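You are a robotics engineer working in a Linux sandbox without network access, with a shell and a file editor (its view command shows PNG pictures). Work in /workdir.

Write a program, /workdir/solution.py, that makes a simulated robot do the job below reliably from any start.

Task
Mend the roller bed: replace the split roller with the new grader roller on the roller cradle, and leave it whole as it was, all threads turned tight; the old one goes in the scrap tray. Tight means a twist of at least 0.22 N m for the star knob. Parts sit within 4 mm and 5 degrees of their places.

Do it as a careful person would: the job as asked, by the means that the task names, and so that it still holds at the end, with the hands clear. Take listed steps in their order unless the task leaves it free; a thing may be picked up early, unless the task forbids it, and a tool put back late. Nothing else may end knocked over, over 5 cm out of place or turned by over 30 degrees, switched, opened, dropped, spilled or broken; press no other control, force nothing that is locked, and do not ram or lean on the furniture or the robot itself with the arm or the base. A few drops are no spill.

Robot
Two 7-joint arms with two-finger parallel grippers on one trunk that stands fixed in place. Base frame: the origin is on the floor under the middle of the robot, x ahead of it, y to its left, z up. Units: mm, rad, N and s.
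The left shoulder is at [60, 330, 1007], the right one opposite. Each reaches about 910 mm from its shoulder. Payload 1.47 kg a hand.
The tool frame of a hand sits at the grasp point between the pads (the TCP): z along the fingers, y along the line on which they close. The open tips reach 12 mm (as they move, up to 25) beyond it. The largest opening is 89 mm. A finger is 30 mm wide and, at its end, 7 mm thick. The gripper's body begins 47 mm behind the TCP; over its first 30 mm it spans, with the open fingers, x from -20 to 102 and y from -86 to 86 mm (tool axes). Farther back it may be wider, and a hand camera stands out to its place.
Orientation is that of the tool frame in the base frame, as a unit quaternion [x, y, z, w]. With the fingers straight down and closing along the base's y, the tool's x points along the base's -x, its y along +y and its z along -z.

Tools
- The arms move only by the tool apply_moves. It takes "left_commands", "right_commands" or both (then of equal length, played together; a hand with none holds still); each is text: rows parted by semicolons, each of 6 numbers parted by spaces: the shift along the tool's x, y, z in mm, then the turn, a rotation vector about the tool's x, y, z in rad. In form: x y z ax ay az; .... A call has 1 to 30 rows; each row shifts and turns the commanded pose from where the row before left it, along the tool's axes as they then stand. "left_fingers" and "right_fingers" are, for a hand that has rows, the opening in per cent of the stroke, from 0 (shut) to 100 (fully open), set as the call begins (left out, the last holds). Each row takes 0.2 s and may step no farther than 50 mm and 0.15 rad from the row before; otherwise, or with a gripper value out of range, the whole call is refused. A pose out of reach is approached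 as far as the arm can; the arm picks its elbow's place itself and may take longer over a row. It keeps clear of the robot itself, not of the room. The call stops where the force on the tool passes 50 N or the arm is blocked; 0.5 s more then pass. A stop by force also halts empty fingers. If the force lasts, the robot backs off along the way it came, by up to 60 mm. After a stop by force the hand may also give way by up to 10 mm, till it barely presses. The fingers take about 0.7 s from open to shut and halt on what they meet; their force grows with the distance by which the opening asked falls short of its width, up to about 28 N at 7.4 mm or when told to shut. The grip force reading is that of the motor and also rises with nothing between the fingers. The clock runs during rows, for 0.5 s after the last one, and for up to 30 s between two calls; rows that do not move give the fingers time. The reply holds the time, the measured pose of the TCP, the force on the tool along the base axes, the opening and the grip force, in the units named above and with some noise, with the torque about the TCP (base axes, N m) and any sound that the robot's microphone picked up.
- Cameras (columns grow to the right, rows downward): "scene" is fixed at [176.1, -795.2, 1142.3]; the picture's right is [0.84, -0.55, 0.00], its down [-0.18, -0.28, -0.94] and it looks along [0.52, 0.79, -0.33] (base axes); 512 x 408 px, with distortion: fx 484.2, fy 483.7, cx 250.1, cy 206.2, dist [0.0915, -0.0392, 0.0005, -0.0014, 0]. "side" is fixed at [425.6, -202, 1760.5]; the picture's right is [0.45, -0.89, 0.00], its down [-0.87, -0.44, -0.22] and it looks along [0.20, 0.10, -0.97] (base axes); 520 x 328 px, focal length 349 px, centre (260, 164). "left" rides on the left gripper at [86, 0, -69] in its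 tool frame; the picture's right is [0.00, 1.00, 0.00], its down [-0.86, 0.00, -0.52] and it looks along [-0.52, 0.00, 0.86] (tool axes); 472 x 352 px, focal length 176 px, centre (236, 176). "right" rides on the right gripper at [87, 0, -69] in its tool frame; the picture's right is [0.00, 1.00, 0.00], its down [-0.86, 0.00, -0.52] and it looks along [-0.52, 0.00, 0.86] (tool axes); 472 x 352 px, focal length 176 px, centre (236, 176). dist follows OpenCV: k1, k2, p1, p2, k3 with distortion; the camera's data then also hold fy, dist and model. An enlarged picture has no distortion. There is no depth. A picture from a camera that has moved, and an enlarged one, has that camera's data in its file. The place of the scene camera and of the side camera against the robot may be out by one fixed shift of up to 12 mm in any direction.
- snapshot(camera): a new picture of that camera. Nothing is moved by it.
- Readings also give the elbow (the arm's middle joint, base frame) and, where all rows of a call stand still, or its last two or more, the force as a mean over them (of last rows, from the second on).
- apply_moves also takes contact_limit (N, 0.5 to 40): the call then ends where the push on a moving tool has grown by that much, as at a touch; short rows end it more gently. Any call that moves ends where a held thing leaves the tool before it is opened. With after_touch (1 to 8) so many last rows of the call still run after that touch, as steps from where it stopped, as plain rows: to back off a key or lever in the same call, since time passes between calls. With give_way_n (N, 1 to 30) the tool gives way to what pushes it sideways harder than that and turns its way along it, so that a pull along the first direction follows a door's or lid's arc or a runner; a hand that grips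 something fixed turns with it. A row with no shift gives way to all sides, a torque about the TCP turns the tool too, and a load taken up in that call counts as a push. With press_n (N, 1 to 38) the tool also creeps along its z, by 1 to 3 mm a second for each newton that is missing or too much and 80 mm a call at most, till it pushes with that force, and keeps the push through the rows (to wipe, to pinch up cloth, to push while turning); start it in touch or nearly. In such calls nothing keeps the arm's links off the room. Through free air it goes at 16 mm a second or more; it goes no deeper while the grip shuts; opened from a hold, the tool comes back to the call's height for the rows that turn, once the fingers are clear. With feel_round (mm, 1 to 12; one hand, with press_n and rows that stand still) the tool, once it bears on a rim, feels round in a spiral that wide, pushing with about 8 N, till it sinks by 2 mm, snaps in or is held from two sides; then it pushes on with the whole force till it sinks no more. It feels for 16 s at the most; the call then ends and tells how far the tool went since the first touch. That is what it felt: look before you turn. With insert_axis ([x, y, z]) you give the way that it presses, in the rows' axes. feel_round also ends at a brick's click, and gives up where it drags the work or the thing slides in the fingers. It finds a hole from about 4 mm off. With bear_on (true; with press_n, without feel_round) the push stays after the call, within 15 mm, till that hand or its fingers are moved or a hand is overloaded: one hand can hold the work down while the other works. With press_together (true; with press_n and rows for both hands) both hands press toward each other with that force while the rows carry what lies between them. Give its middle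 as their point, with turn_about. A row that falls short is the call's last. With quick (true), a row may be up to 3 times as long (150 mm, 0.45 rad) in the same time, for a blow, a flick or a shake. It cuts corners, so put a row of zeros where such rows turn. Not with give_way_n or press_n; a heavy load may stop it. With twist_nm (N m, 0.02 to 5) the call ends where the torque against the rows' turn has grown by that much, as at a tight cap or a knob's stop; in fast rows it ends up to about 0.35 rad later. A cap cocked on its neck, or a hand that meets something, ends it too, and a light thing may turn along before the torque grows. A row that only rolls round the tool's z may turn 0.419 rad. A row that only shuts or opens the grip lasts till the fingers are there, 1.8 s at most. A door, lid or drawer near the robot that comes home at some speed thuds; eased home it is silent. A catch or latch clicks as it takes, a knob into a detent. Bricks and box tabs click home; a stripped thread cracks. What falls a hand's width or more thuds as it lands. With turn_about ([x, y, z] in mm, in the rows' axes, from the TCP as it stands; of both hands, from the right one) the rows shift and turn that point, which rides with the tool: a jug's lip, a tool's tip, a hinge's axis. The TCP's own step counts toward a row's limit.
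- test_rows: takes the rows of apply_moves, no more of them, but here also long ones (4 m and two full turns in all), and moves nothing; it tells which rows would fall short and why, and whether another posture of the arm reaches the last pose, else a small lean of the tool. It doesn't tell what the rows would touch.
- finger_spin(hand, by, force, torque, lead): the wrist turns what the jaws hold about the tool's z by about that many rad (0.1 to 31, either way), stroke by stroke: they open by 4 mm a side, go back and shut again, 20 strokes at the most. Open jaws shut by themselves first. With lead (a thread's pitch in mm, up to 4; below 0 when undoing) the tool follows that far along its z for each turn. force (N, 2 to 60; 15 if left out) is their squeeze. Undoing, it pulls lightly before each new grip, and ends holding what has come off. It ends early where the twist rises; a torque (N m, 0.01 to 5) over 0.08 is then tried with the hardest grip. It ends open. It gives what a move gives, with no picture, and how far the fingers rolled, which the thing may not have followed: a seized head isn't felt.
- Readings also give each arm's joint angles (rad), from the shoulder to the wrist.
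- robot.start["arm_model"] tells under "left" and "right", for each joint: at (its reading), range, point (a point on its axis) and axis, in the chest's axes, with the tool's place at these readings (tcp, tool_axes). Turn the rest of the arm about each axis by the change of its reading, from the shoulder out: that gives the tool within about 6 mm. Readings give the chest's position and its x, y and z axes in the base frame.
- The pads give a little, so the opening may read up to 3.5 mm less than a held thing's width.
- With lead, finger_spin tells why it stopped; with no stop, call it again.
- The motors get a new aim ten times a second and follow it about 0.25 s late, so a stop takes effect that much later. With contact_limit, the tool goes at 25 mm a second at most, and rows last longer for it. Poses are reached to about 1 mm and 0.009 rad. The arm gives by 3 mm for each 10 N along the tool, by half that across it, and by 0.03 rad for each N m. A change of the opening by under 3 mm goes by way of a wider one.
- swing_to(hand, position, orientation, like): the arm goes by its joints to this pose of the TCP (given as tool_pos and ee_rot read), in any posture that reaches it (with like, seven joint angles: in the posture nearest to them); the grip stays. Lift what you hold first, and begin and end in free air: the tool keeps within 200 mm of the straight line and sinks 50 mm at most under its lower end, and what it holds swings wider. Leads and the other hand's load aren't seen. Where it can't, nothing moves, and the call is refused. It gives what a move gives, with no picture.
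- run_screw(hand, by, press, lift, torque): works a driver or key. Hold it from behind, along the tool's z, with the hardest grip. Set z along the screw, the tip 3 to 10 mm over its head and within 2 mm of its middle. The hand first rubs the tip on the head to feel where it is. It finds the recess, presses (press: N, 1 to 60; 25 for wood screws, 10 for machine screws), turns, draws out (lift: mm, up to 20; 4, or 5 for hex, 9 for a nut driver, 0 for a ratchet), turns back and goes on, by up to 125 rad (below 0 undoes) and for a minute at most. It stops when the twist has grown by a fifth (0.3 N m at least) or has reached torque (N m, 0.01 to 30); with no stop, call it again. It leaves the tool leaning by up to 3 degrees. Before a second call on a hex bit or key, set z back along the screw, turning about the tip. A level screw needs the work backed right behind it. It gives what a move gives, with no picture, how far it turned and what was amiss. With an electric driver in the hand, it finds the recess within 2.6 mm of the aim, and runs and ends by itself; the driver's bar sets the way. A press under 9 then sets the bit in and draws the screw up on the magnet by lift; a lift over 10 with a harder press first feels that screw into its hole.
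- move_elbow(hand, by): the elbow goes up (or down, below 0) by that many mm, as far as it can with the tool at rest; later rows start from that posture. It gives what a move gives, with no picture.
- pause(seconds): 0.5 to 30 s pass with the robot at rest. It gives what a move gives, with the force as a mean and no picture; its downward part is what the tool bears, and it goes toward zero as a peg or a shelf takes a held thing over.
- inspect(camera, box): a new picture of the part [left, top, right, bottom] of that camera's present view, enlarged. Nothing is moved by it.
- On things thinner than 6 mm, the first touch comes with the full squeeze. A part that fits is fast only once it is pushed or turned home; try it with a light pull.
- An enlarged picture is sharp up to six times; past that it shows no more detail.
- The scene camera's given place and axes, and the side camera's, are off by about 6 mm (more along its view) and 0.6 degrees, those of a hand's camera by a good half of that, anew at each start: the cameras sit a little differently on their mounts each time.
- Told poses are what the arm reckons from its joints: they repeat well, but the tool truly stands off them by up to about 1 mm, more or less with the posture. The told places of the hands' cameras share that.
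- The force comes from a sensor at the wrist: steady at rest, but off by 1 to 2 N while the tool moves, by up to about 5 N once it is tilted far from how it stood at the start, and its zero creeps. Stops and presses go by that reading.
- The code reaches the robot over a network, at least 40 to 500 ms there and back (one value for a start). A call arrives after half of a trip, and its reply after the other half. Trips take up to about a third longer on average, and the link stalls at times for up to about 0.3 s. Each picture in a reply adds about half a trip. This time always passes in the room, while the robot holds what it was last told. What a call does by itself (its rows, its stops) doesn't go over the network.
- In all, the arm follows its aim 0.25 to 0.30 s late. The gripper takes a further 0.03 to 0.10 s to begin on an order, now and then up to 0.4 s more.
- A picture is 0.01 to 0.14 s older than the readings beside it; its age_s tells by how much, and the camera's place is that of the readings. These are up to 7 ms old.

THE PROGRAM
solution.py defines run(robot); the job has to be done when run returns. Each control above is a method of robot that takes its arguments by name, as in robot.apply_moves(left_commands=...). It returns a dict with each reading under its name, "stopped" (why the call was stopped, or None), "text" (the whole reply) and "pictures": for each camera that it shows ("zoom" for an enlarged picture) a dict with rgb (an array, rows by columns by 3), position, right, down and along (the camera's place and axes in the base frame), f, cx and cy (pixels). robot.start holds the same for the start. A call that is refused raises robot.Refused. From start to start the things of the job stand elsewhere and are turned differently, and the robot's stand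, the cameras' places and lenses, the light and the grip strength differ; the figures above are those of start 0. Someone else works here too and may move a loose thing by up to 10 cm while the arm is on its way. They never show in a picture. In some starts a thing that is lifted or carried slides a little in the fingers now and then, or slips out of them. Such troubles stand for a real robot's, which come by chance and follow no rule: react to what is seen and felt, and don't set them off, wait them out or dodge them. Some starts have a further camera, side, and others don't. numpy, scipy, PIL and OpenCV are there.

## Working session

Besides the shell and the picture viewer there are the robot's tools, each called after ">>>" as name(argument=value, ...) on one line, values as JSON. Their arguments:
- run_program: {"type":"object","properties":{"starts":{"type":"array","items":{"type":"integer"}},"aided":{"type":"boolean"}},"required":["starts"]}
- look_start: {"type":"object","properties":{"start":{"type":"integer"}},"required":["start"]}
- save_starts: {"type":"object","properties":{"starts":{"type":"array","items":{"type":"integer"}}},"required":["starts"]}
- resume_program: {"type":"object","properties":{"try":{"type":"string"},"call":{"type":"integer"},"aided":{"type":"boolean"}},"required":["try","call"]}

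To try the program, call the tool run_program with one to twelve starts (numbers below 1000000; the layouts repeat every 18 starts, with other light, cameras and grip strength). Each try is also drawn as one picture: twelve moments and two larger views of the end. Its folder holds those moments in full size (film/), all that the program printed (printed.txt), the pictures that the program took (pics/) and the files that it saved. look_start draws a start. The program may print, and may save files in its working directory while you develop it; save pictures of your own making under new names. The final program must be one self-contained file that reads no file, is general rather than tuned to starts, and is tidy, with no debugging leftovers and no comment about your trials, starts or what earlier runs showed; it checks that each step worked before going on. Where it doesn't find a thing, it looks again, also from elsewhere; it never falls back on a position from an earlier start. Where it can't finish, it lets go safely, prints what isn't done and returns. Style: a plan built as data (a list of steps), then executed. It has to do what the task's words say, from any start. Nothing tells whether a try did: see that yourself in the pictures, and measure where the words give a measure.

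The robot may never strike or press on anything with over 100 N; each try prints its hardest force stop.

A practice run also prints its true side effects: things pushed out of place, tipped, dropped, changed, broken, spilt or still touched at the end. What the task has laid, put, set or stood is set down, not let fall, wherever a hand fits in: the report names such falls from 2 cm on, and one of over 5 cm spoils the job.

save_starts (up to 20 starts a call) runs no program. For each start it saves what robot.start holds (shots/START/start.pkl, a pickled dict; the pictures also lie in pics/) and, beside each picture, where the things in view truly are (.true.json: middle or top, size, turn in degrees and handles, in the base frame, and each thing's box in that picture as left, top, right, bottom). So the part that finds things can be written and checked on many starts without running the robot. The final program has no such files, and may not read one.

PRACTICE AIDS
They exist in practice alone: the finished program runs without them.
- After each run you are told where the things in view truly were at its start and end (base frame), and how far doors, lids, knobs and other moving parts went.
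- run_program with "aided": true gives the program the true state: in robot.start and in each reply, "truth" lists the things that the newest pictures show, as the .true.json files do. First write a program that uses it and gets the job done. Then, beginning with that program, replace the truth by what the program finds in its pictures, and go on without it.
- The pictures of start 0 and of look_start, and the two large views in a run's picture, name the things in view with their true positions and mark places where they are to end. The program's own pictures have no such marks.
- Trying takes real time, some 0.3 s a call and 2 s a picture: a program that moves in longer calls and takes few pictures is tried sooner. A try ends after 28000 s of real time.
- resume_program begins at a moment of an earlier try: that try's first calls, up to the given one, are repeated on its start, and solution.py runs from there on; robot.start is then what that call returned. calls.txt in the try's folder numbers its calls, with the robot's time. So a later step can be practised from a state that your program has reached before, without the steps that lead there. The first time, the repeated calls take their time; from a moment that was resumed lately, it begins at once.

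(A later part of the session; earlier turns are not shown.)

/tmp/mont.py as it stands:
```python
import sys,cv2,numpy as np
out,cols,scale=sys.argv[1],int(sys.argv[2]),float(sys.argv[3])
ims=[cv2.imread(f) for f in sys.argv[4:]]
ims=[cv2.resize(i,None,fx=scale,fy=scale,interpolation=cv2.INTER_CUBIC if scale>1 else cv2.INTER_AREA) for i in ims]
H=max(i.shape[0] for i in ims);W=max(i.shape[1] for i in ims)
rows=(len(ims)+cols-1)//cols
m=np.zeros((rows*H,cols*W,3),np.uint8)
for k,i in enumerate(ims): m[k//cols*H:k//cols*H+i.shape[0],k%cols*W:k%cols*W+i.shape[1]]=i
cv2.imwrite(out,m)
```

View /workdir/view/scenes.png

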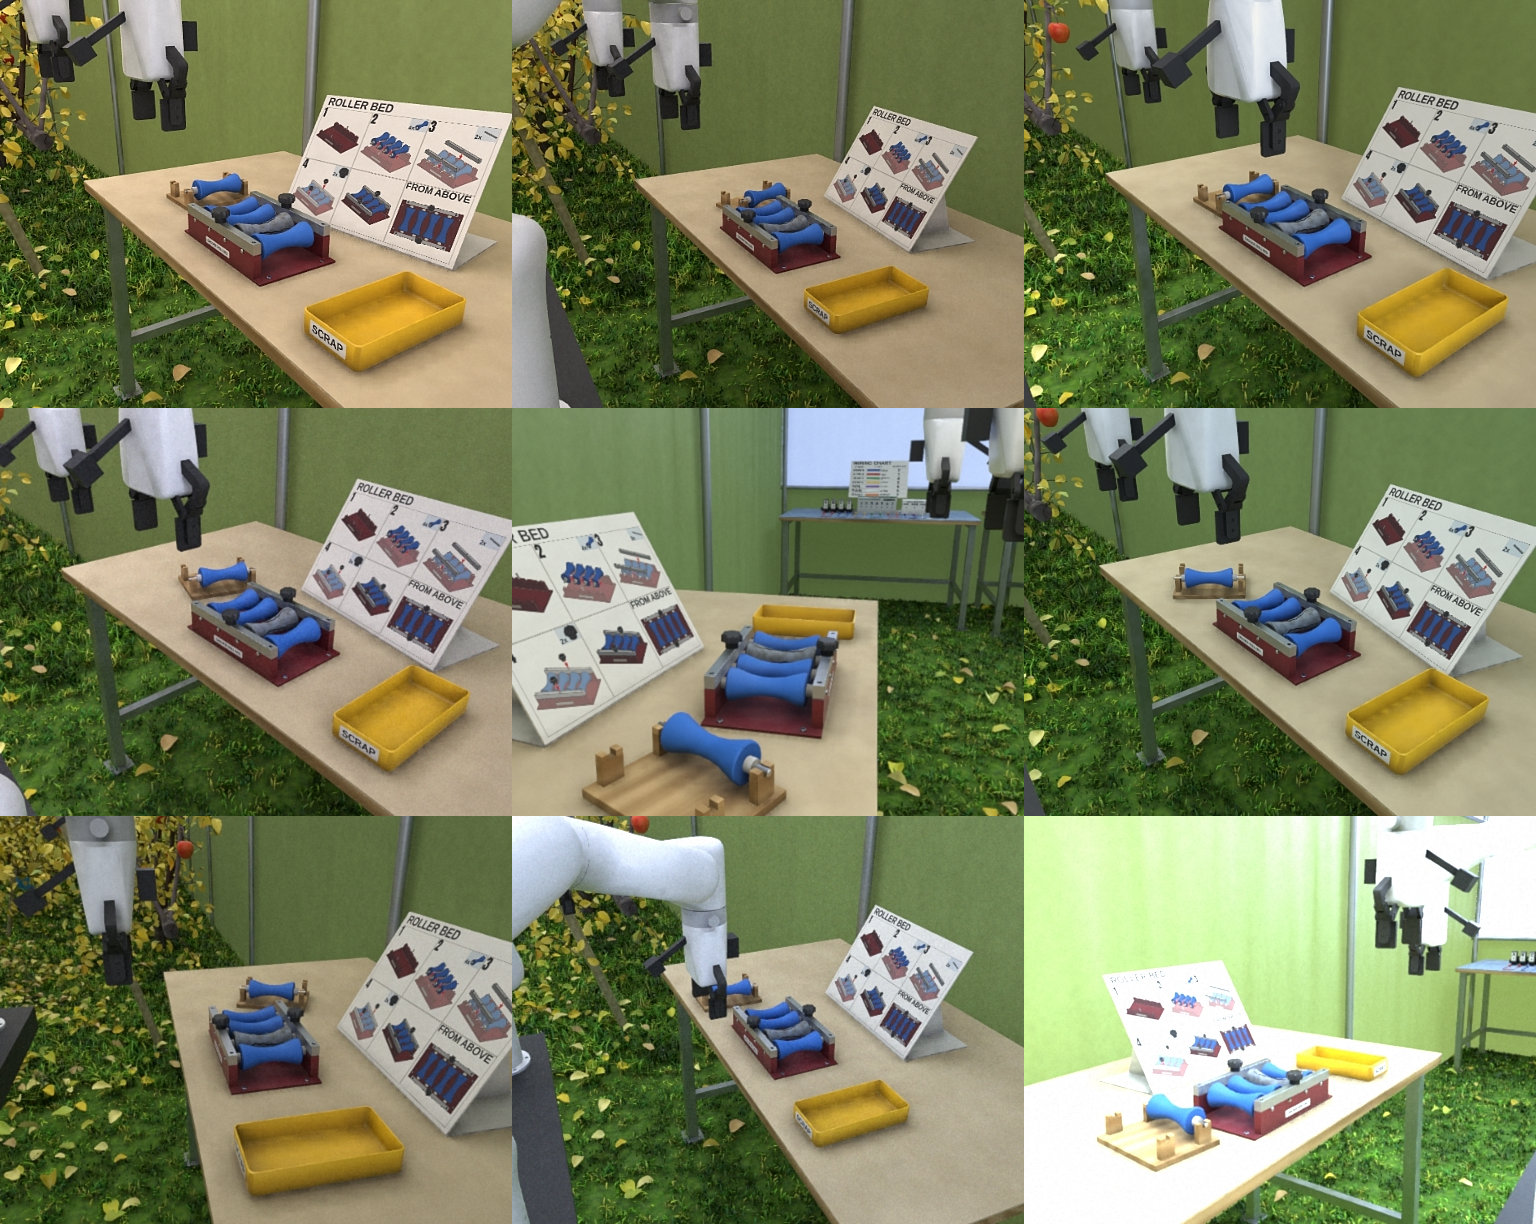

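View /workdir/view/scenes2.png

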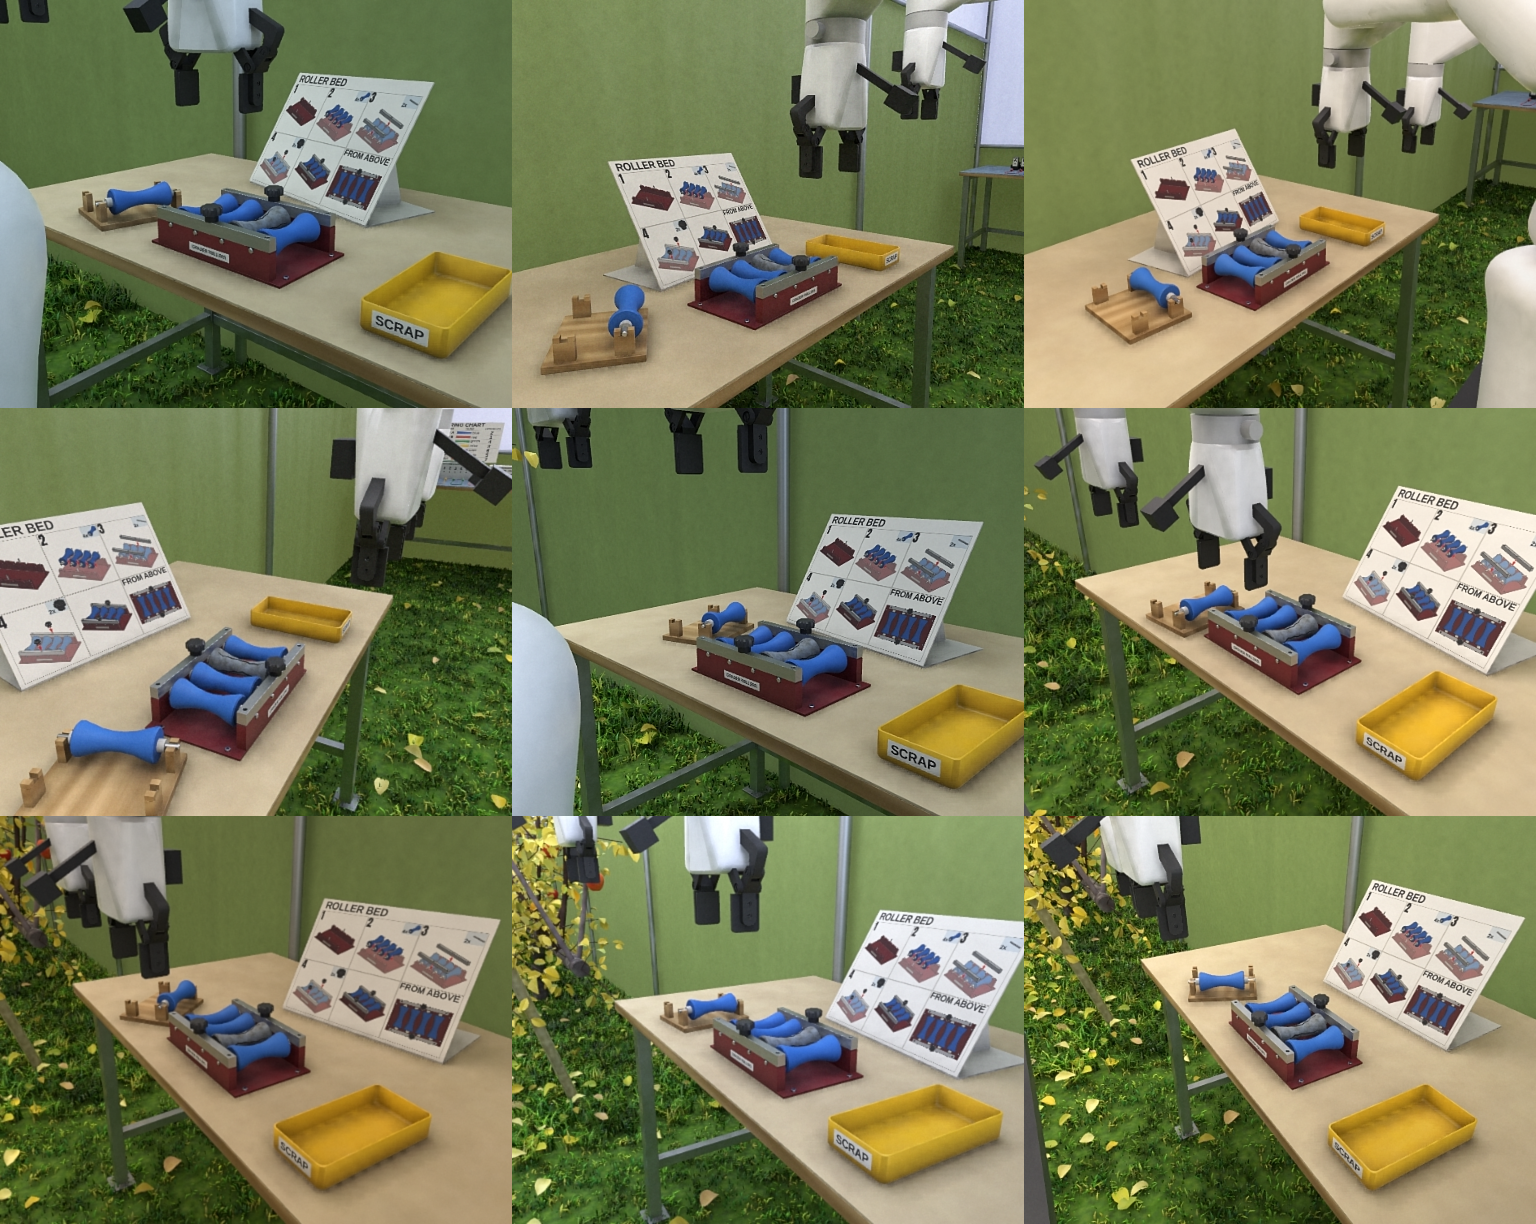

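```bash
cd /workdir; cat > lib0.py <<'E'
import numpy as np, cv2, pickle
from scipy.spatial.transform import Rotation as Rot
DOWN=np.diag([-1.,1.,-1.])
def Rz(a): return Rot.from_rotvec([0,0,a]).as_matrix()
def Ry(a): return Rot.from_rotvec([0,a,0]).as_matrix()
def Rx(a): return Rot.from_rotvec([a,0,0]).as_matrix()
class Arm:
    def __init__(s,robot,hand):
        s.r=robot;s.h=hand;s.last=robot.start
        s.p=np.array(robot.start[hand+'_tool_pos'],float);s.R=Rot.from_quat(robot.start[hand+'_ee_rot']).as_matrix()
    def pos(s): return np.array(s.last[s.h+'_tool_pos'],float)
    def rot(s): return Rot.from_quat(s.last[s.h+'_ee_rot']).as_matrix()
    def sync(s): s.p=s.pos();s.R=s.rot()
    def rows(s,p,R,step=40,astep=0.14):
        d=np.array(p,float)-s.p; rv=Rot.from_matrix(s.R.T@R).as_rotvec()
        n=int(max(1,np.ceil(np.linalg.norm(d)/step),np.ceil(np.linalg.norm(rv)/astep)))
        out=[];Rc=s.R
        for i in range(n):
            out.append(np.r_[Rc.T@d/n,rv/n]);Rc=Rc@Rot.from_rotvec(rv/n).as_matrix()
        return out
    def go(s,p,R=None,step=40,fingers=None,still=0,**kw):
        R=s.R if R is None else R
        rows=s.rows(p,R,step)+[np.zeros(6)]*still
        for k in range(0,len(rows),30):
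            a={s.h+'_commands':';'.join(' '.join('%.5f'%v for v in r) for r in rows[k:k+30])}
            if fingers is not None: a[s.h+'_fingers']=fingers
            s.last=s.r.apply_moves(**a,**kw)
            if s.last['stopped']:
                print('STOP',s.last['stopped']); s.sync(); return s.last
        s.p=np.array(p,float);s.R=R
        return s.last
    def show(s,tag=''):
        l=s.last;h=s.h
        print(tag,'t',l['clock'],'pos',l[h+'_tool_pos'],'rv',np.round(Rot.from_matrix(s.rot()@s.R.T).as_rotvec(),3),'F',l[h+'_force'],'M',l[h+'_moment'],'op',l[h+'_opening'],'ff',l[h+'_finger_force'],'q',l[h+'_joint angles'],'stopped',l['stopped'])
def proj(c,P):
    d=np.atleast_2d(P)-c['position']; z=d@c['along']
    return np.stack([c['cx']+c['f']*(d@c['right'])/z,c['cy']+c['f']*(d@c['down'])/z],-1)
def zoom(robot,cam,c,P,w,h=None):
    u,v=proj(c,P)[0]; h=h or w*0.75
    return robot.inspect(camera=cam,box=[int(u-w/2),int(v-h/2),int(u+w/2),int(v+h/2)])
E
cat > main.py <<'E'
def run(robot):
    r=robot.inspect(camera='scene',box=[290,90,512,275]); print(r['text']); print({k:(v if k!='rgb' else v.shape) for k,v in r['pictures']['zoom'].items()})
    r=robot.inspect(camera='scene',box=[160,160,345,295])
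    R=Arm(robot,'right');L=Arm(robot,'left')
    L.go([450,330,1050],DOWN);L.show()
    r=R.go([670,-50,960],DOWN);R.show(); print(r['text']); print(list(r['pictures']))
    c=robot.snapshot(camera='right')['pictures']['right']
    r=zoom(robot,'right',c,[592,-50,820],120); print({k:(v if k!='rgb' else v.shape) for k,v in r['pictures']['zoom'].items()})
    zoom(robot,'right',c,[748,-50,820],80)
    zoom(robot,'right',c,[670,-80,790],160)
    zoom(robot,'right',c,[592,55,810],80)
    zoom(robot,'right',c,[592,-155,810],80)
    R.go([600,-50,1000],Ry(-0.6)@DOWN);R.show()
    c=robot.snapshot(camera='right')['pictures']['right']
    zoom(robot,'right',c,[900,-50,860],200)
    zoom(robot,'right',c,[900,50,860],110)
    zoom(robot,'right',c,[900,-150,860],110)
    R.go([520,-50,880],Ry(-0.5)@DOWN);R.show()
    c=robot.snapshot(camera='right')['pictures']['right']
    zoom(robot,'right',c,[592,-50,800],200)
    R.go([450,-300,1050],DOWN)
    L.go([736,240,920],DOWN);L.show()
    c=robot.snapshot(camera='left')['pictures']['left']
    zoom(robot,'left',c,[725,240,785],200)
    L.go([700,260,900],Rz(-1.57)@DOWN);L.show()
    c=robot.snapshot(camera='left')['pictures']['left']
    zoom(robot,'left',c,[736,220,785],200)
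    zoom(robot,'left',c,[670,70,785],200)
E
cat lib0.py main.py > solution.py
```

```text
(no output)
```

>>> run_program(starts=[0], aided=true)

```text
start 0: the program ran to its end; ended at 25 s after 26 calls; force stops 0; side effects: none; picture: runs/002_start0/film.png
truly, at the start (base frame, mm): grader roller middle [670.0, 40.0, 785.0], turned -90.0 degrees; grader roller middle [670.0, -20.0, 785.0], turned -90.0 degrees; grader roller middle [736.0, 220.0, 785.0], turned -90.0 degrees; grader roller middle [670.0, -140.0, 785.0], turned -90.0 degrees; keeper bar middle [592.0, -50.0, 800.0], turned -90.0 degrees; keeper bar middle [748.0, -50.0, 800.0], turned -90.0 degrees; star knob middle [592.0, -50.0, 822.0], turned -90.0 degrees; star knob middle [748.0, -50.0, 822.0], turned -90.0 degrees; split roller middle [670.0, -80.0, 785.0], turned -90.0 degrees; scrap tray top [670.0, -390.0, 744.0], turned -90.0 degrees; scrap tray middle [670.0, -390.0, 760.0], turned -90.0 degrees
truly, at the end (base frame, mm): grader roller middle [670.0, 40.0, 785.0], turned -90.0 degrees; grader roller middle [670.0, -20.0, 785.0], turned -90.0 degrees; grader roller middle [736.0, 220.0, 785.0], turned -90.0 degrees; grader roller middle [670.0, -140.0, 785.0], turned -90.0 degrees; keeper bar middle [592.0, -50.0, 800.0], turned -90.0 degrees; keeper bar middle [748.0, -50.0, 800.0], turned -90.0 degrees; star knob middle [592.0, -50.0, 822.0], turned -90.0 degrees; star knob middle [748.0, -50.0, 822.0], turned -90.0 degrees; split roller middle [670.0, -80.0, 785.0], turned -90.0 degrees; scrap tray top [670.0, -390.0, 744.0], turned -90.0 degrees; roller cradle middle [735.0, 260.0, 765.0], turned -90.0 degrees; scrap tray middle [670.0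, -390.0, 760.0], turned -90.0 degrees; leaflet middle [966.0, -109.0, 873.0], turned -80.0 degrees
2.22 times; it has an f, cx and cy of its own
{'position': array([ 176.1, -795.2, 1142.3]), 'right': array([ 0.8352, -0.55  ,  0.    ]), 'down': array([-0.1829, -0.2778, -0.9431]), 'along': array([ 0.5187,  0.7876, -0.3326]), 'f': 1075.3, 'cx': -63.2, 'cy': 256.9, 'age_s': 0.136, 'rgb': (410, 512, 3)}
 t 2.7 pos [450.2, 330.4, 1049.9] rv [-0.002  0.002  0.   ] F [0.0, 0.0, 0.1] M [0.02, -0.01, 0.0] op 88.7 ff 0.1 q [0.888, -0.429, -0.733, 2.1, -0.284, 1.377, -2.883] stopped None
 t 5.8 pos [669.9, -49.4, 960.9] rv [0. 0. 0.] F [-0.1, 0.1, -0.4] M [-0.02, -0.01, 0.0] op 88.7 ff 0.0 q [0.789, 0.916, -0.806, 0.88, 0.609, 1.534, -2.943] stopped None
clock: 5.8
left_tool_pos: [450.3, 330.0, 1050.1]
left_ee_rot: [0.0, 1.0, 0.0, 0.0]
left_force: [0.0, -0.1, -0.1]
left_moment: [0.02, 0.02, 0.01]
left_opening: 88.7
left_finger_force: 0.0
left_joint angles: [0.888, -0.429, -0.73, 2.1, -0.286, 1.377, -2.88]
left_elbow: [33.0, 419.1, 1290.1]
right_tool_pos: [669.9, -49.4, 960.9]
right_ee_rot: [0.0, 1.0, 0.0, 0.0]
right_force: [-0.1, 0.1, -0.4]
right_moment: [-0.02, -0.01, 0.0]
right_opening: 88.7
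right_finger_force: 0.0
right_joint angles: [0.789, 0.916, -0.806, 0.88, 0.609, 1.534, -2.943]
right_elbow: [265.8, -175.9, 1156.9]
right joints allow a turn about the tool's z of: [6.109, -0.175]
chest position: [0.1, -0.0, 1007.0]
chest axes: [[1.0, 0.0, 0.0], [0.0, 1.0, 0.0], [0.0, 0.0, 1.0]]
[]
{'position': array([ 582.9,  -50. , 1030. ]), 'right': array([ 5.e-04,  1.e+00, -0.e+00]), 'down': array([ 8.553e-01, -4.000e-04,  5.183e-01]), 'along': array([ 5.183e-01, -2.000e-04, -8.552e-01]), 'f': 689.1, 'cx': 236.0, 'cy': 555.4, 'age_s': 0.119, 'rgb': (352, 472, 3)}
 t 10.6 pos [600.3, -49.5, 1001.0] rv [-0.002  0.001 -0.001] F [-0.1, -0.4, -0.2] M [0.05, -0.02, 0.05] op 88.7 ff 0.1 q [1.719, 0.384, -1.269, 2.002, 0.115, 0.497, -2.658] stopped None
 t 13.7 pos [520.1, -49.5, 880.4] rv [ 0.001 -0.005 -0.004] F [0.1, -0.3, -0.1] M [0.03, 0.01, 0.04] op 88.7 ff 0.1 q [1.803, 0.396, -1.192, 2.313, 0.159, 0.278, -2.567] stopped None
 t 20.8 pos [735.6, 240.6, 920.2] rv [0.002 0.004 0.002] F [0.0, 0.3, 0.1] M [-0.04, -0.03, 0.0] op 88.7 ff 0.0 q [2.805, -1.215, -1.745, 0.841, -1.19, 1.688, -2.646] stopped None
 t 23.4 pos [724.1, 245.7, 913.6] rv [-1.000e-03 -1.000e-03  1.071e+00] F [0.0, 0.2, -0.3] M [-0.05, 0.01, -0.01] op 88.7 ff 0.0 q [2.712, -1.422, -1.321, 0.993, -1.581, 1.859, -3.06] stopped None
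```

```bash
cd /workdir; ls runs/002_start0 runs/002_start0/pics; cat runs/002_start0/calls.txt; python3 /tmp/mont.py view/a.png 3 1 $(ls runs/002_start0/pics/*.png | grep -v 000_ | head -9);  python3 /tmp/mont.py view/b.png 3 1 $(ls runs/002_start0/pics/*.png | grep -v 000_ | tail -n +10)
```

```text
runs/002_start0:
calls.txt
film
film.png
pics
printed.txt
solution.py

runs/002_start0/pics:
000_left.json
000_left.png
000_right.json
000_right.png
000_scene.json
000_scene.png
000_side.json
000_side.png
001_zoom.json
001_zoom.png
002_zoom.json
002_zoom.png
006_right.json
006_right.png
007_zoom.json
007_zoom.png
008_zoom.json
008_zoom.png
009_zoom.json
009_zoom.png
010_zoom.json
010_zoom.png
011_zoom.json
011_zoom.png
013_right.json
013_right.png
015_zoom.json
015_zoom.png
016_zoom.json
016_zoom.png
017_zoom.json
017_zoom.png
019_right.json
019_right.png
020_zoom.json
020_zoom.png
024_left.json
024_left.png
025_zoom.json
025_zoom.png
028_left.json
028_left.png
029_zoom.json
029_zoom.png
030_zoom.json
030_zoom.png
1 0.2 s inspect
2 0.5 s inspect
3 2.7 s apply_moves
4 5.8 s apply_moves
5 6.1 s snapshot
6 6.5 s inspect
7 6.8 s inspect
8 7.2 s inspect
9 7.5 s inspect
10 7.9 s inspect
11 10.6 s apply_moves
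12 10.8 s snapshot
13 11.2 s inspect
14 11.6 s inspect
15 12.0 s inspect
16 13.7 s apply_moves
17 13.9 s snapshot
18 14.3 s inspect
19 17.2 s apply_moves
20 20.8 s apply_moves
21 21.1 s snapshot
22 21.4 s inspect
23 23.4 s apply_moves
24 23.6 s snapshot
25 23.9 s inspect
26 24.3 s inspect
```

View /workdir/view/a.png

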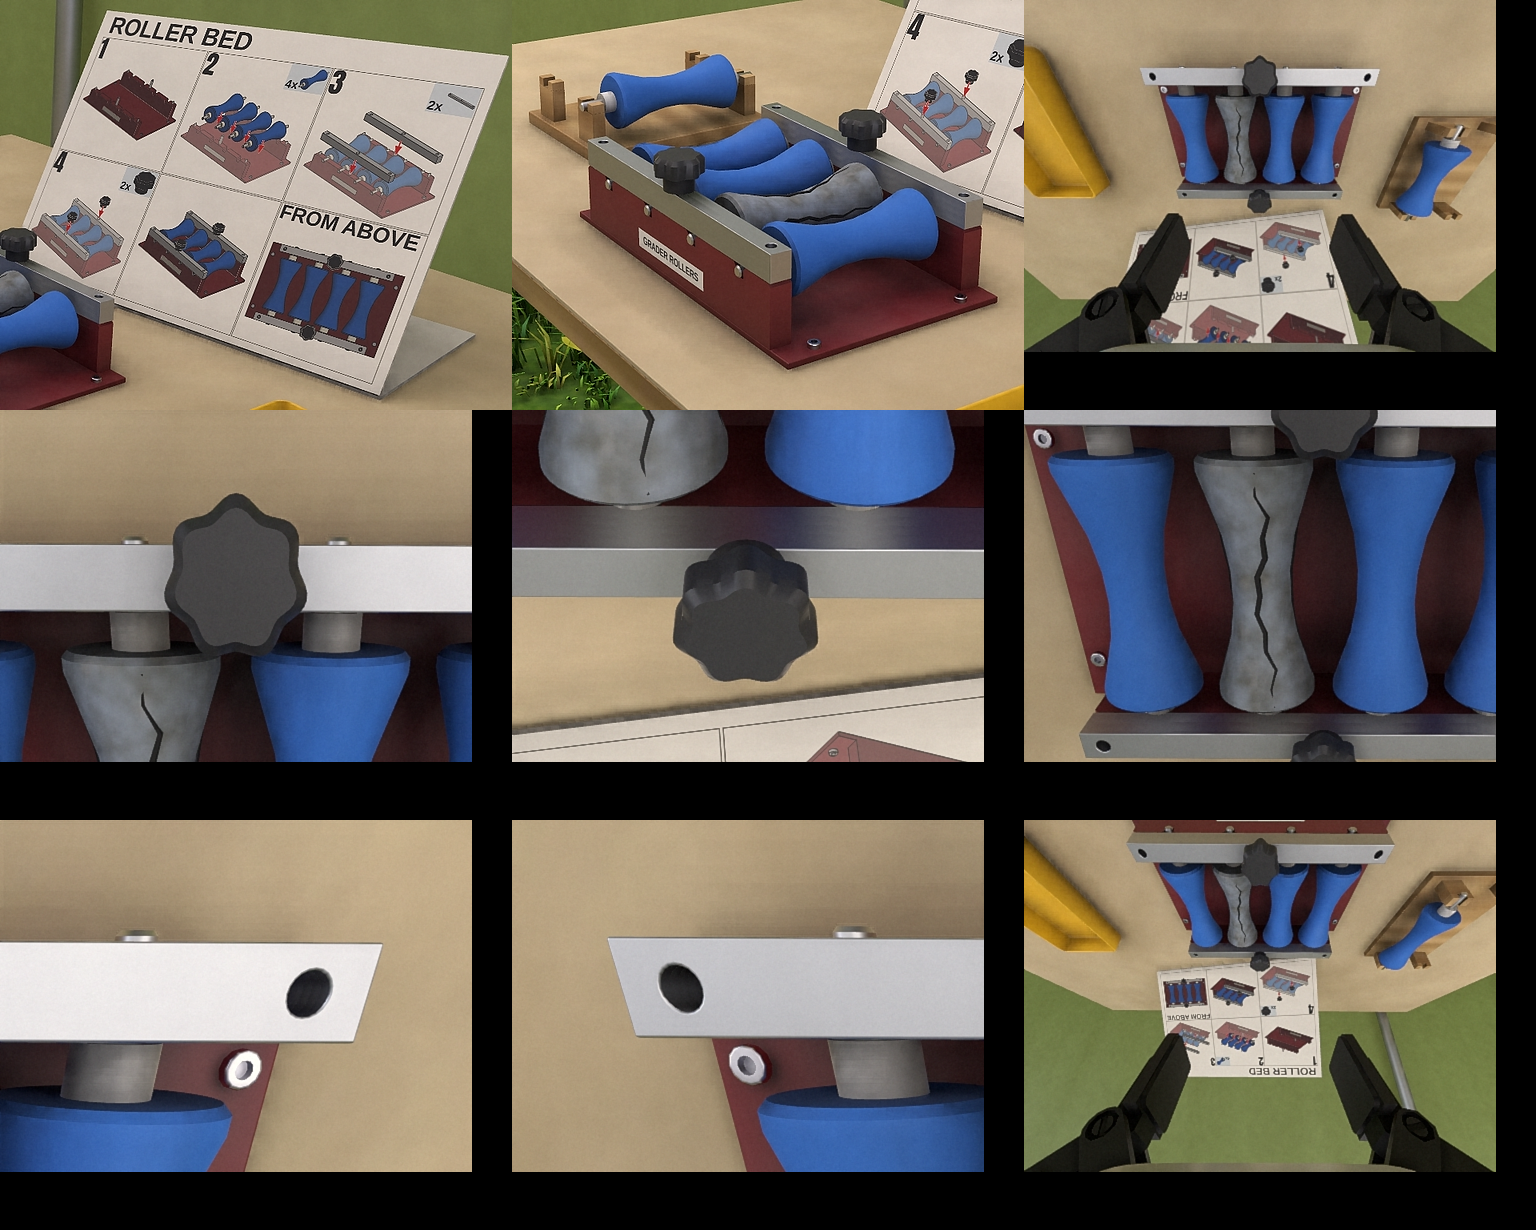

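View /workdir/view/b.png

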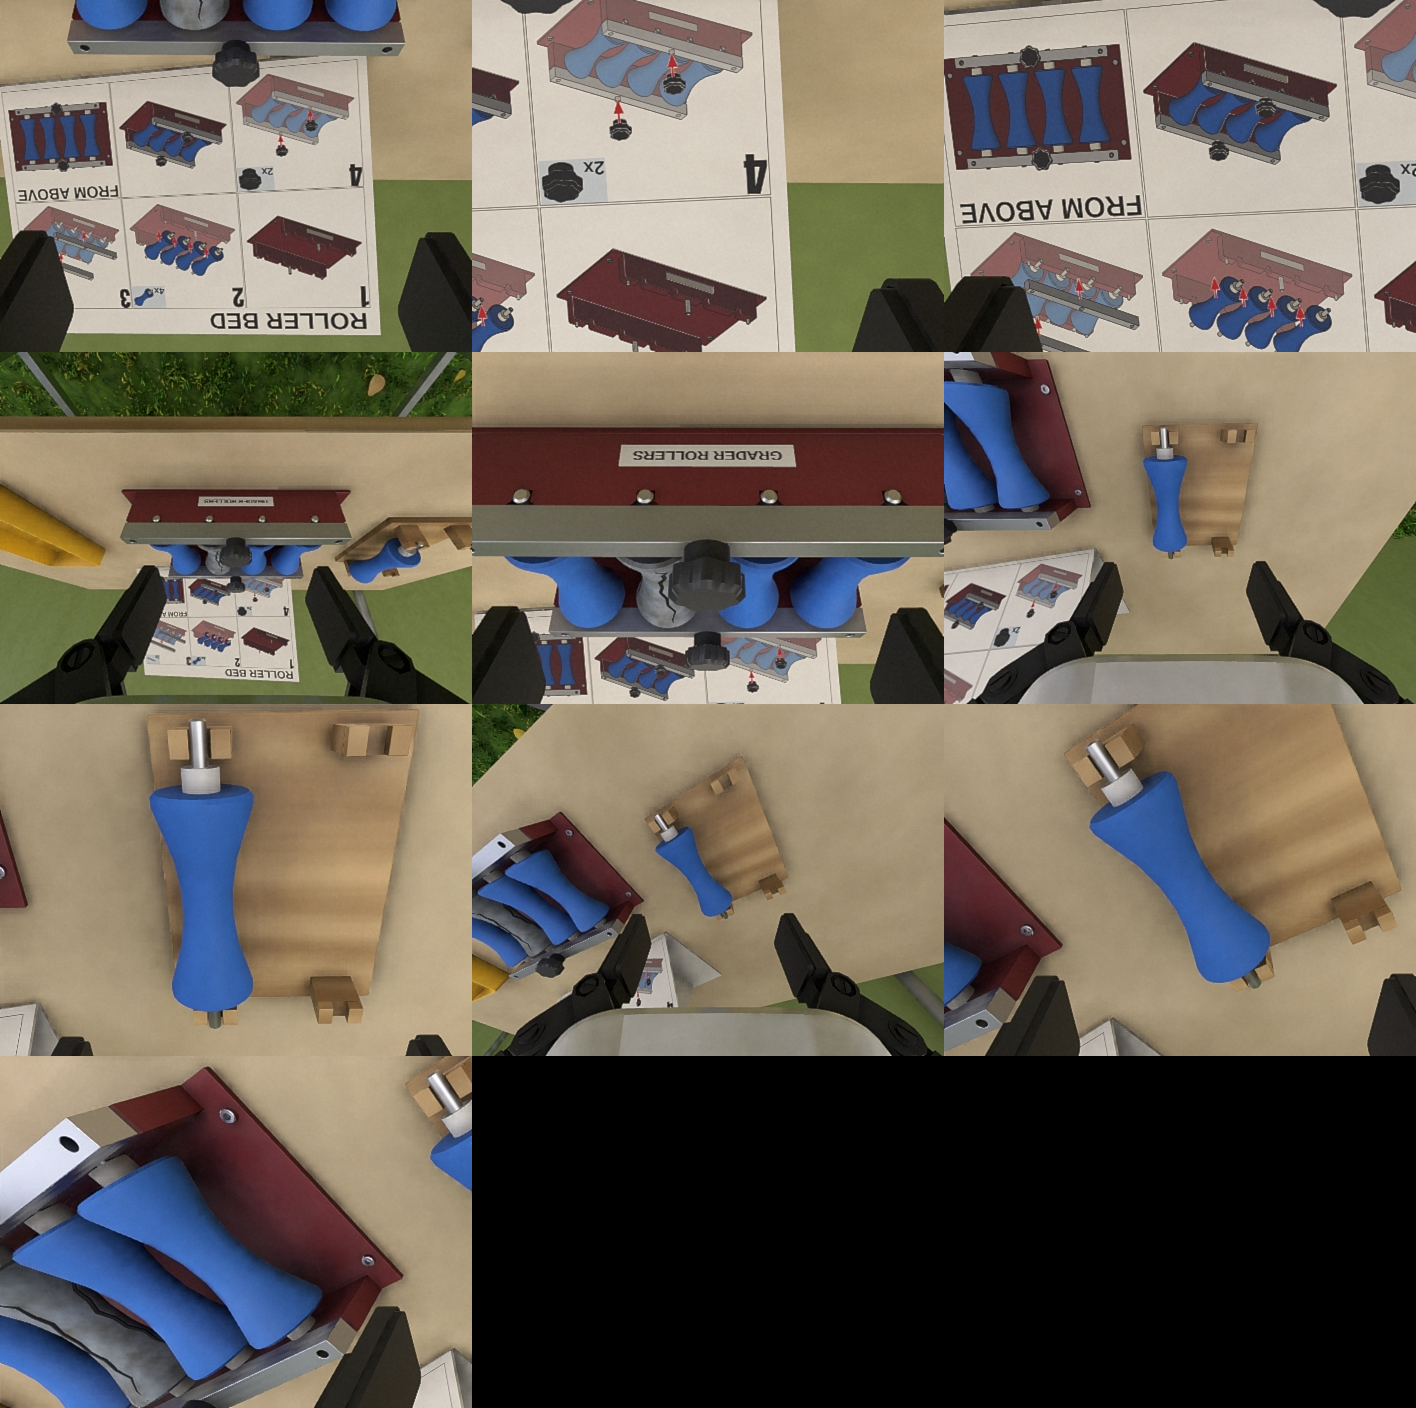

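```bash
cd /workdir; cat > main.py <<'E'
def tr(r,names=('star knob',)):
    return [(t['name'],t.get('centre'),t['yaw'],t.get('tilt')) for t in r.get('truth',[]) if t['name'] in names]
def run(robot):
    print(type(robot.start['truth']), robot.start['truth'])
    R=Arm(robot,'right')
    R.go([592,-50,900],DOWN,fingers=60);R.show()
    R.go([592,-50,840],DOWN,step=15);R.show()
    r=robot.snapshot(camera='right');print(r.keys());print(r['truth'])
    R.go(R.p,fingers=0,still=5);R.show('shut')
    for i in range(4):
        r=robot.finger_spin(hand='right',by=-6.28,force=25,lead=-1.25); print(r['text']); print({k:v for k,v in r.items() if k not in ('text','pictures','truth') and not k.startswith('left')})
        print(tr(robot.snapshot(camera='right')))
E
cat lib0.py main.py > solution.py
```

```text
(no output)
```

>>> run_program(starts=[0], aided=true)

```text
start 0: the program ran to its end; ended at 148 s after 12 calls; force stops 0; side effects: none; picture: runs/003_start0/film.png
truly, at the start (base frame, mm): grader roller middle [670.0, 40.0, 785.0], turned -90.0 degrees; grader roller middle [670.0, -20.0, 785.0], turned -90.0 degrees; grader roller middle [736.0, 220.0, 785.0], turned -90.0 degrees; grader roller middle [670.0, -140.0, 785.0], turned -90.0 degrees; keeper bar middle [592.0, -50.0, 800.0], turned -90.0 degrees; keeper bar middle [748.0, -50.0, 800.0], turned -90.0 degrees; star knob middle [592.0, -50.0, 822.0], turned -90.0 degrees; star knob middle [748.0, -50.0, 822.0], turned -90.0 degrees; split roller middle [670.0, -80.0, 785.0], turned -90.0 degrees; scrap tray top [670.0, -390.0, 744.0], turned -90.0 degrees; scrap tray middle [670.0, -390.0, 760.0], turned -90.0 degrees
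truly, at the end (base frame, mm): grader roller middle [670.0, 40.0, 785.0], turned -90.0 degrees; grader roller middle [670.0, -20.0, 785.0], turned -90.0 degrees; grader roller middle [736.0, 220.0, 785.0], turned -90.0 degrees; grader roller middle [670.0, -140.0, 785.0], turned -90.0 degrees; keeper bar middle [592.0, -50.0, 800.0], turned -90.0 degrees; keeper bar middle [748.0, -50.0, 800.0], turned -90.0 degrees; star knob middle [592.0, -50.0, 827.0], turned -91.0 degrees; star knob middle [748.0, -50.0, 822.0], turned -90.0 degrees; split roller middle [670.0, -80.0, 785.0], turned -90.0 degrees; scrap tray top [670.0, -390.0, 744.0], turned -90.0 degrees; roller cradle middle [735.0, 260.0, 765.0], turned -90.0 degrees; scrap tray middle [670.0, -390.0, 760.0], turned -90.0 degrees; leaflet middle [966.0, -109.0, 873.0], turned -80.0 degrees
e_rot: [0.003, 1.0, -0.003, 0.003]
right_force: [0.1, -0.2, -0.5]
right_mean force: [0.02, -0.3, -0.5]
right_moment: [0.02, 0.01, 0.0]
right_opening: 52.4
right_finger_force: 0.0
right_joint angles: [0.141, 0.609, 0.428, 1.616, -0.298, 0.981, -2.466]
right_elbow: [261.9, -279.1, 1219.9]
chest position: [0.1, -0.0, 1007.0]
chest axes: [[1.0, 0.0, 0.0], [0.0, 1.0, 0.0], [0.0, 0.0, 1.0]]
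fingers rolled: -6.283
strokes: 3
{'stopped': None, 'clock': 113.2, 'right_tool_pos': [592.7, -50.2, 844.4], 'right_ee_rot': [0.003, 1.0, -0.003, 0.003], 'right_force': [0.1, -0.2, -0.5], 'right_mean force': [0.02, -0.3, -0.5], 'right_moment': [0.02, 0.01, 0.0], 'right_opening': 52.4, 'right_finger_force': 0.0, 'right_joint angles': [0.141, 0.609, 0.428, 1.616, -0.298, 0.981, -2.466], 'right_elbow': [261.9, -279.1, 1219.9], 'chest position': [0.1, -0.0, 1007.0], 'chest axes': [[1.0, 0.0, 0.0], [0.0, 1.0, 0.0], [0.0, 0.0, 1.0]], 'fingers rolled': -6.283, 'strokes': 3}
[('star knob', [592.0, -50.0, 826.0], -91.0, 0), ('star knob', [748.0, -50.0, 822.0], -90.0, 0)]
clock: 147.3
left_tool_pos: [372.1, 122.3, 1077.0]
left_ee_rot: [0.0, 1.0, 0.0, 0.0]
left_force: [-0.3, 0.0, 0.2]
left_mean force: [0.03, -0.11, -0.05]
left_moment: [-0.02, -0.04, 0.02]
left_opening: 88.7
left_finger_force: 0.0
left_joint angles: [1.061, -0.384, -0.384, 2.075, -0.141, 1.428, -2.417]
left_elbow: [46.0, 396.0, 1297.0]
right_tool_pos: [592.2, -50.4, 846.2]
right_ee_rot: [0.004, 1.0, 0.007, 0.007]
right_force: [0.0, -0.1, -0.5]
right_mean force: [0.05, -0.12, -0.5]
right_moment: [0.01, 0.0, -0.02]
right_opening: 52.4
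right_finger_force: 0.1
right_joint angles: [0.059, 0.614, 0.522, 1.637, -0.351, 0.965, -2.436]
right_elbow: [264.0, -291.9, 1220.1]
chest position: [0.1, -0.0, 1007.0]
chest axes: [[1.0, 0.0, 0.0], [0.0, 1.0, 0.0], [0.0, 0.0, 1.0]]
fingers rolled: -6.283
strokes: 3
{'stopped': None, 'clock': 147.3, 'right_tool_pos': [592.2, -50.4, 846.2], 'right_ee_rot': [0.004, 1.0, 0.007, 0.007], 'right_force': [0.0, -0.1, -0.5], 'right_mean force': [0.05, -0.12, -0.5], 'right_moment': [0.01, 0.0, -0.02], 'right_opening': 52.4, 'right_finger_force': 0.1, 'right_joint angles': [0.059, 0.614, 0.522, 1.637, -0.351, 0.965, -2.436], 'right_elbow': [264.0, -291.9, 1220.1], 'chest position': [0.1, -0.0, 1007.0], 'chest axes': [[1.0, 0.0, 0.0], [0.0, 1.0, 0.0], [0.0, 0.0, 1.0]], 'fingers rolled': -6.283, 'strokes': 3}
[('star knob', [592.0, -50.0, 827.0], -91.0, 0), ('star knob', [748.0, -50.0, 822.0], -90.0, 0)]
```

```bash
cd /workdir; grep -v "^left\|^chest\|^{" runs/003_start0/printed.txt | cut -c1-600 | head -70; cat runs/003_start0/calls.txt
```

```text
<class 'list'> [{'name': 'grader roller', 'centre': [670.0, 40.0, 785.0], 'size': [50.0, 176.0, 50.0], 'yaw': -90.0, 'tilt': 0, 'foot_top_z': [760.0, 810.0]}, {'name': 'grader roller', 'centre': [670.0, -20.0, 785.0], 'size': [50.0, 176.0, 50.0], 'yaw': -90.0, 'tilt': 0, 'foot_top_z': [760.0, 810.0]}, {'name': 'grader roller', 'centre': [736.0, 220.0, 785.0], 'size': [50.0, 176.0, 50.0], 'yaw': -90.0, 'tilt': 11, 'foot_top_z': [756.0, 815.0]}, {'name': 'grader roller', 'centre': [670.0, -140.0, 785.0], 'size': [50.0, 176.0, 50.0], 'yaw': -90.0, 'tilt': 0, 'foot_top_z': [760.0, 810.0]}, {'name'
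 t 2.1 pos [592.2, -49.2, 900.8] rv [-0.002  0.     0.   ] F [0.3, 0.1, 0.4] M [0.0, 0.02, 0.0] op 52.7 ff 0.0 q [1.138, 0.686, -0.881, 1.529, 0.552, 1.194, -2.983] stopped None
 t 3.7 pos [592.3, -49.9, 839.3] rv [0. 0. 0.] F [0.1, -0.3, -0.1] M [0.03, 0.01, 0.0] op 52.7 ff 0.0 q [1.121, 0.757, -0.831, 1.595, 0.616, 1.07, -3.023] stopped None
dict_keys(['stopped', 'text', 'taken', 'truth', 'pictures'])
[{'name': 'grader roller', 'centre': [670.0, 40.0, 785.0], 'size': [50.0, 176.0, 50.0], 'yaw': -90.0, 'tilt': 0, 'foot_top_z': [760.0, 810.0]}, {'name': 'grader roller', 'centre': [670.0, -20.0, 785.0], 'size': [50.0, 176.0, 50.0], 'yaw': -90.0, 'tilt': 0, 'foot_top_z': [760.0, 810.0]}, {'name': 'grader roller', 'centre': [736.0, 220.0, 785.0], 'size': [50.0, 176.0, 50.0], 'yaw': -90.0, 'tilt': 11, 'foot_top_z': [756.0, 815.0]}, {'name': 'grader roller', 'centre': [670.0, -140.0, 785.0], 'size': [50.0, 176.0, 50.0], 'yaw': -90.0, 'tilt': 0, 'foot_top_z': [760.0, 810.0]}, {'name': 'keeper bar',
shut t 6.2 pos [592.3, -49.9, 840.1] rv [-0.002  0.     0.   ] F [-0.2, -0.8, 0.4] M [-0.04, 0.0, -0.01] op 35.6 ff 28.2 q [1.121, 0.756, -0.833, 1.597, 0.616, 1.07, -3.021] stopped None
clock: 53.2
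right_tool_pos: [592.3, -50.2, 841.3]
right_ee_rot: [1.0, -0.003, -0.003, -0.003]
right_force: [-0.1, -0.1, 0.0]
right_mean force: [0.06, -0.01, 0.07]
right_moment: [0.01, -0.01, 0.0]
right_opening: 52.4
right_finger_force: 0.1
right_joint angles: [0.998, 0.679, -0.656, 1.604, 0.475, 1.023, 0.201]
right_elbow: [203.9, -164.9, 1208.9]
fingers rolled: -6.283
strokes: 4
[('star knob', [592.0, -50.0, 824.0], -90.0, 0), ('star knob', [748.0, -50.0, 822.0], -90.0, 0)]
clock: 79.2
right_tool_pos: [592.8, -49.9, 842.8]
right_ee_rot: [0.002, 1.0, -0.008, -0.003]
right_force: [-0.1, -0.4, -0.2]
right_mean force: [-0.18, -0.31, -0.25]
right_moment: [0.06, -0.03, -0.01]
right_opening: 52.4
right_finger_force: 0.1
right_joint angles: [0.272, 0.595, 0.267, 1.6, -0.19, 0.984, -2.534]
right_elbow: [255.0, -261.1, 1221.0]
fingers rolled: -6.283
strokes: 3
[('star knob', [592.0, -50.0, 825.0], -90.0, 0), ('star knob', [748.0, -50.0, 822.0], -90.0, 0)]
clock: 113.2
right_tool_pos: [592.7, -50.2, 844.4]
right_ee_rot: [0.003, 1.0, -0.003, 0.003]
right_force: [0.1, -0.2, -0.5]
right_mean force: [0.02, -0.3, -0.5]
right_moment: [0.02, 0.01, 0.0]
right_opening: 52.4
right_finger_force: 0.0
right_joint angles: [0.141, 0.609, 0.428, 1.616, -0.298, 0.981, -2.466]
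right_elbow: [261.9, -279.1, 1219.9]
fingers rolled: -6.283
strokes: 3
[('star knob', [592.0, -50.0, 826.0], -91.0, 0), ('star knob', [748.0, -50.0, 822.0], -90.0, 0)]
clock: 147.3
right_tool_pos: [592.2, -50.4, 846.2]
right_ee_rot: [0.004, 1.0, 0.007, 0.007]
right_force: [0.0, -0.1, -0.5]
right_mean force: [0.05, -0.12, -0.5]
right_moment: [0.01, 0.0, -0.02]
right_opening: 52.4
right_finger_force: 0.1
right_joint angles: [0.059, 0.614, 0.522, 1.637, -0.351, 0.965, -2.436]
right_elbow: [264.0, -291.9, 1220.1]
fingers rolled: -6.283
strokes: 3
[('star knob', [592.0, -50.0, 827.0], -91.0, 0), ('star knob', [748.0, -50.0, 822.0], -90.0, 0)]
1 2.1 s apply_moves
2 3.7 s apply_moves
3 3.9 s snapshot
4 6.2 s apply_moves
5 53.2 s finger_spin
6 53.5 s snapshot
7 79.2 s finger_spin
8 79.5 s snapshot
9 113.2 s finger_spin
10 113.5 s snapshot
11 147.3 s finger_spin
12 147.6 s snapshot
```

View /workdir/runs/003_start0/film.png

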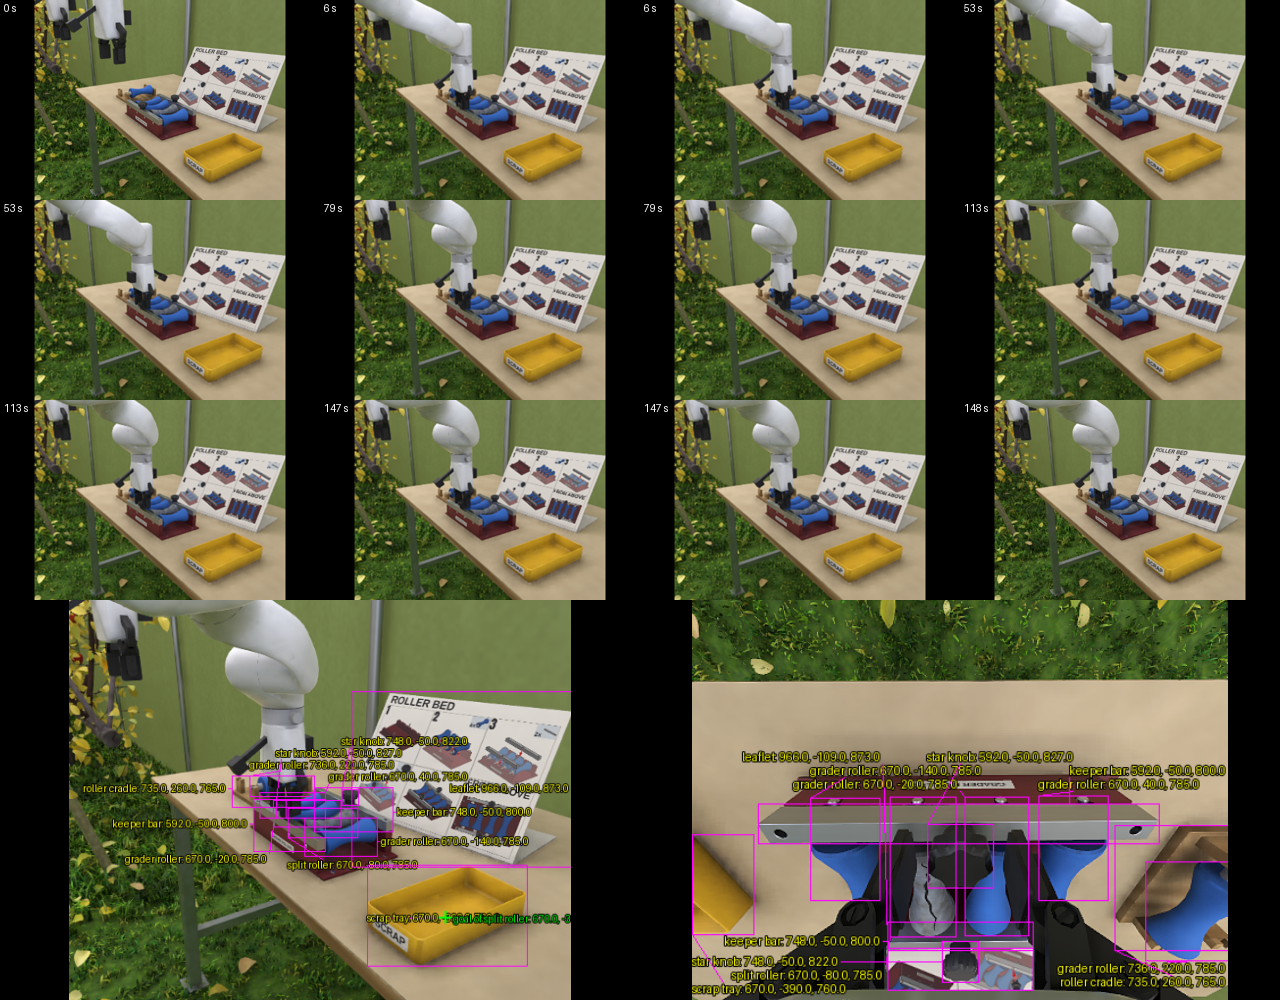

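```bash
cd /workdir; cat > main.py <<'E'
def tr(r,names=('star knob',)):
    return [(t['name'],t.get('centre'),t['yaw'],t.get('tilt')) for t in r.get('truth',[]) if t['name'] in names]
def short(r,h='right'):
    print({k:v for k,v in r.items() if k not in ('text','pictures','truth') and not k.startswith('left' if h=='right' else 'right') and not k.startswith('chest')})
def run(robot):
    r=robot.pause(seconds=0.5); robot.start.update(r)
    R=Arm(robot,'right')
    for i in range(8):
        r=robot.finger_spin(hand='right',by=-6.28,force=25,lead=-1.25); short(r); print(r['text'].split('chest axes')[1])
        print(tr(robot.snapshot(camera='right')))
        if r['right_finger_force']>5: break
    R.last=r;R.sync()
    R.go(R.p+[0,0,30],step=10);R.show()
    c=robot.snapshot(camera='scene');print(tr(c));c=c['pictures']['scene']
    zoom(robot,'scene',c,[592,-50,830],85)
    c=robot.snapshot(camera='right')['pictures']['right']
    zoom(robot,'right',c,[592,-50,830],160)
E
cat lib0.py main.py > solution.py
```

```text
(no output)
```

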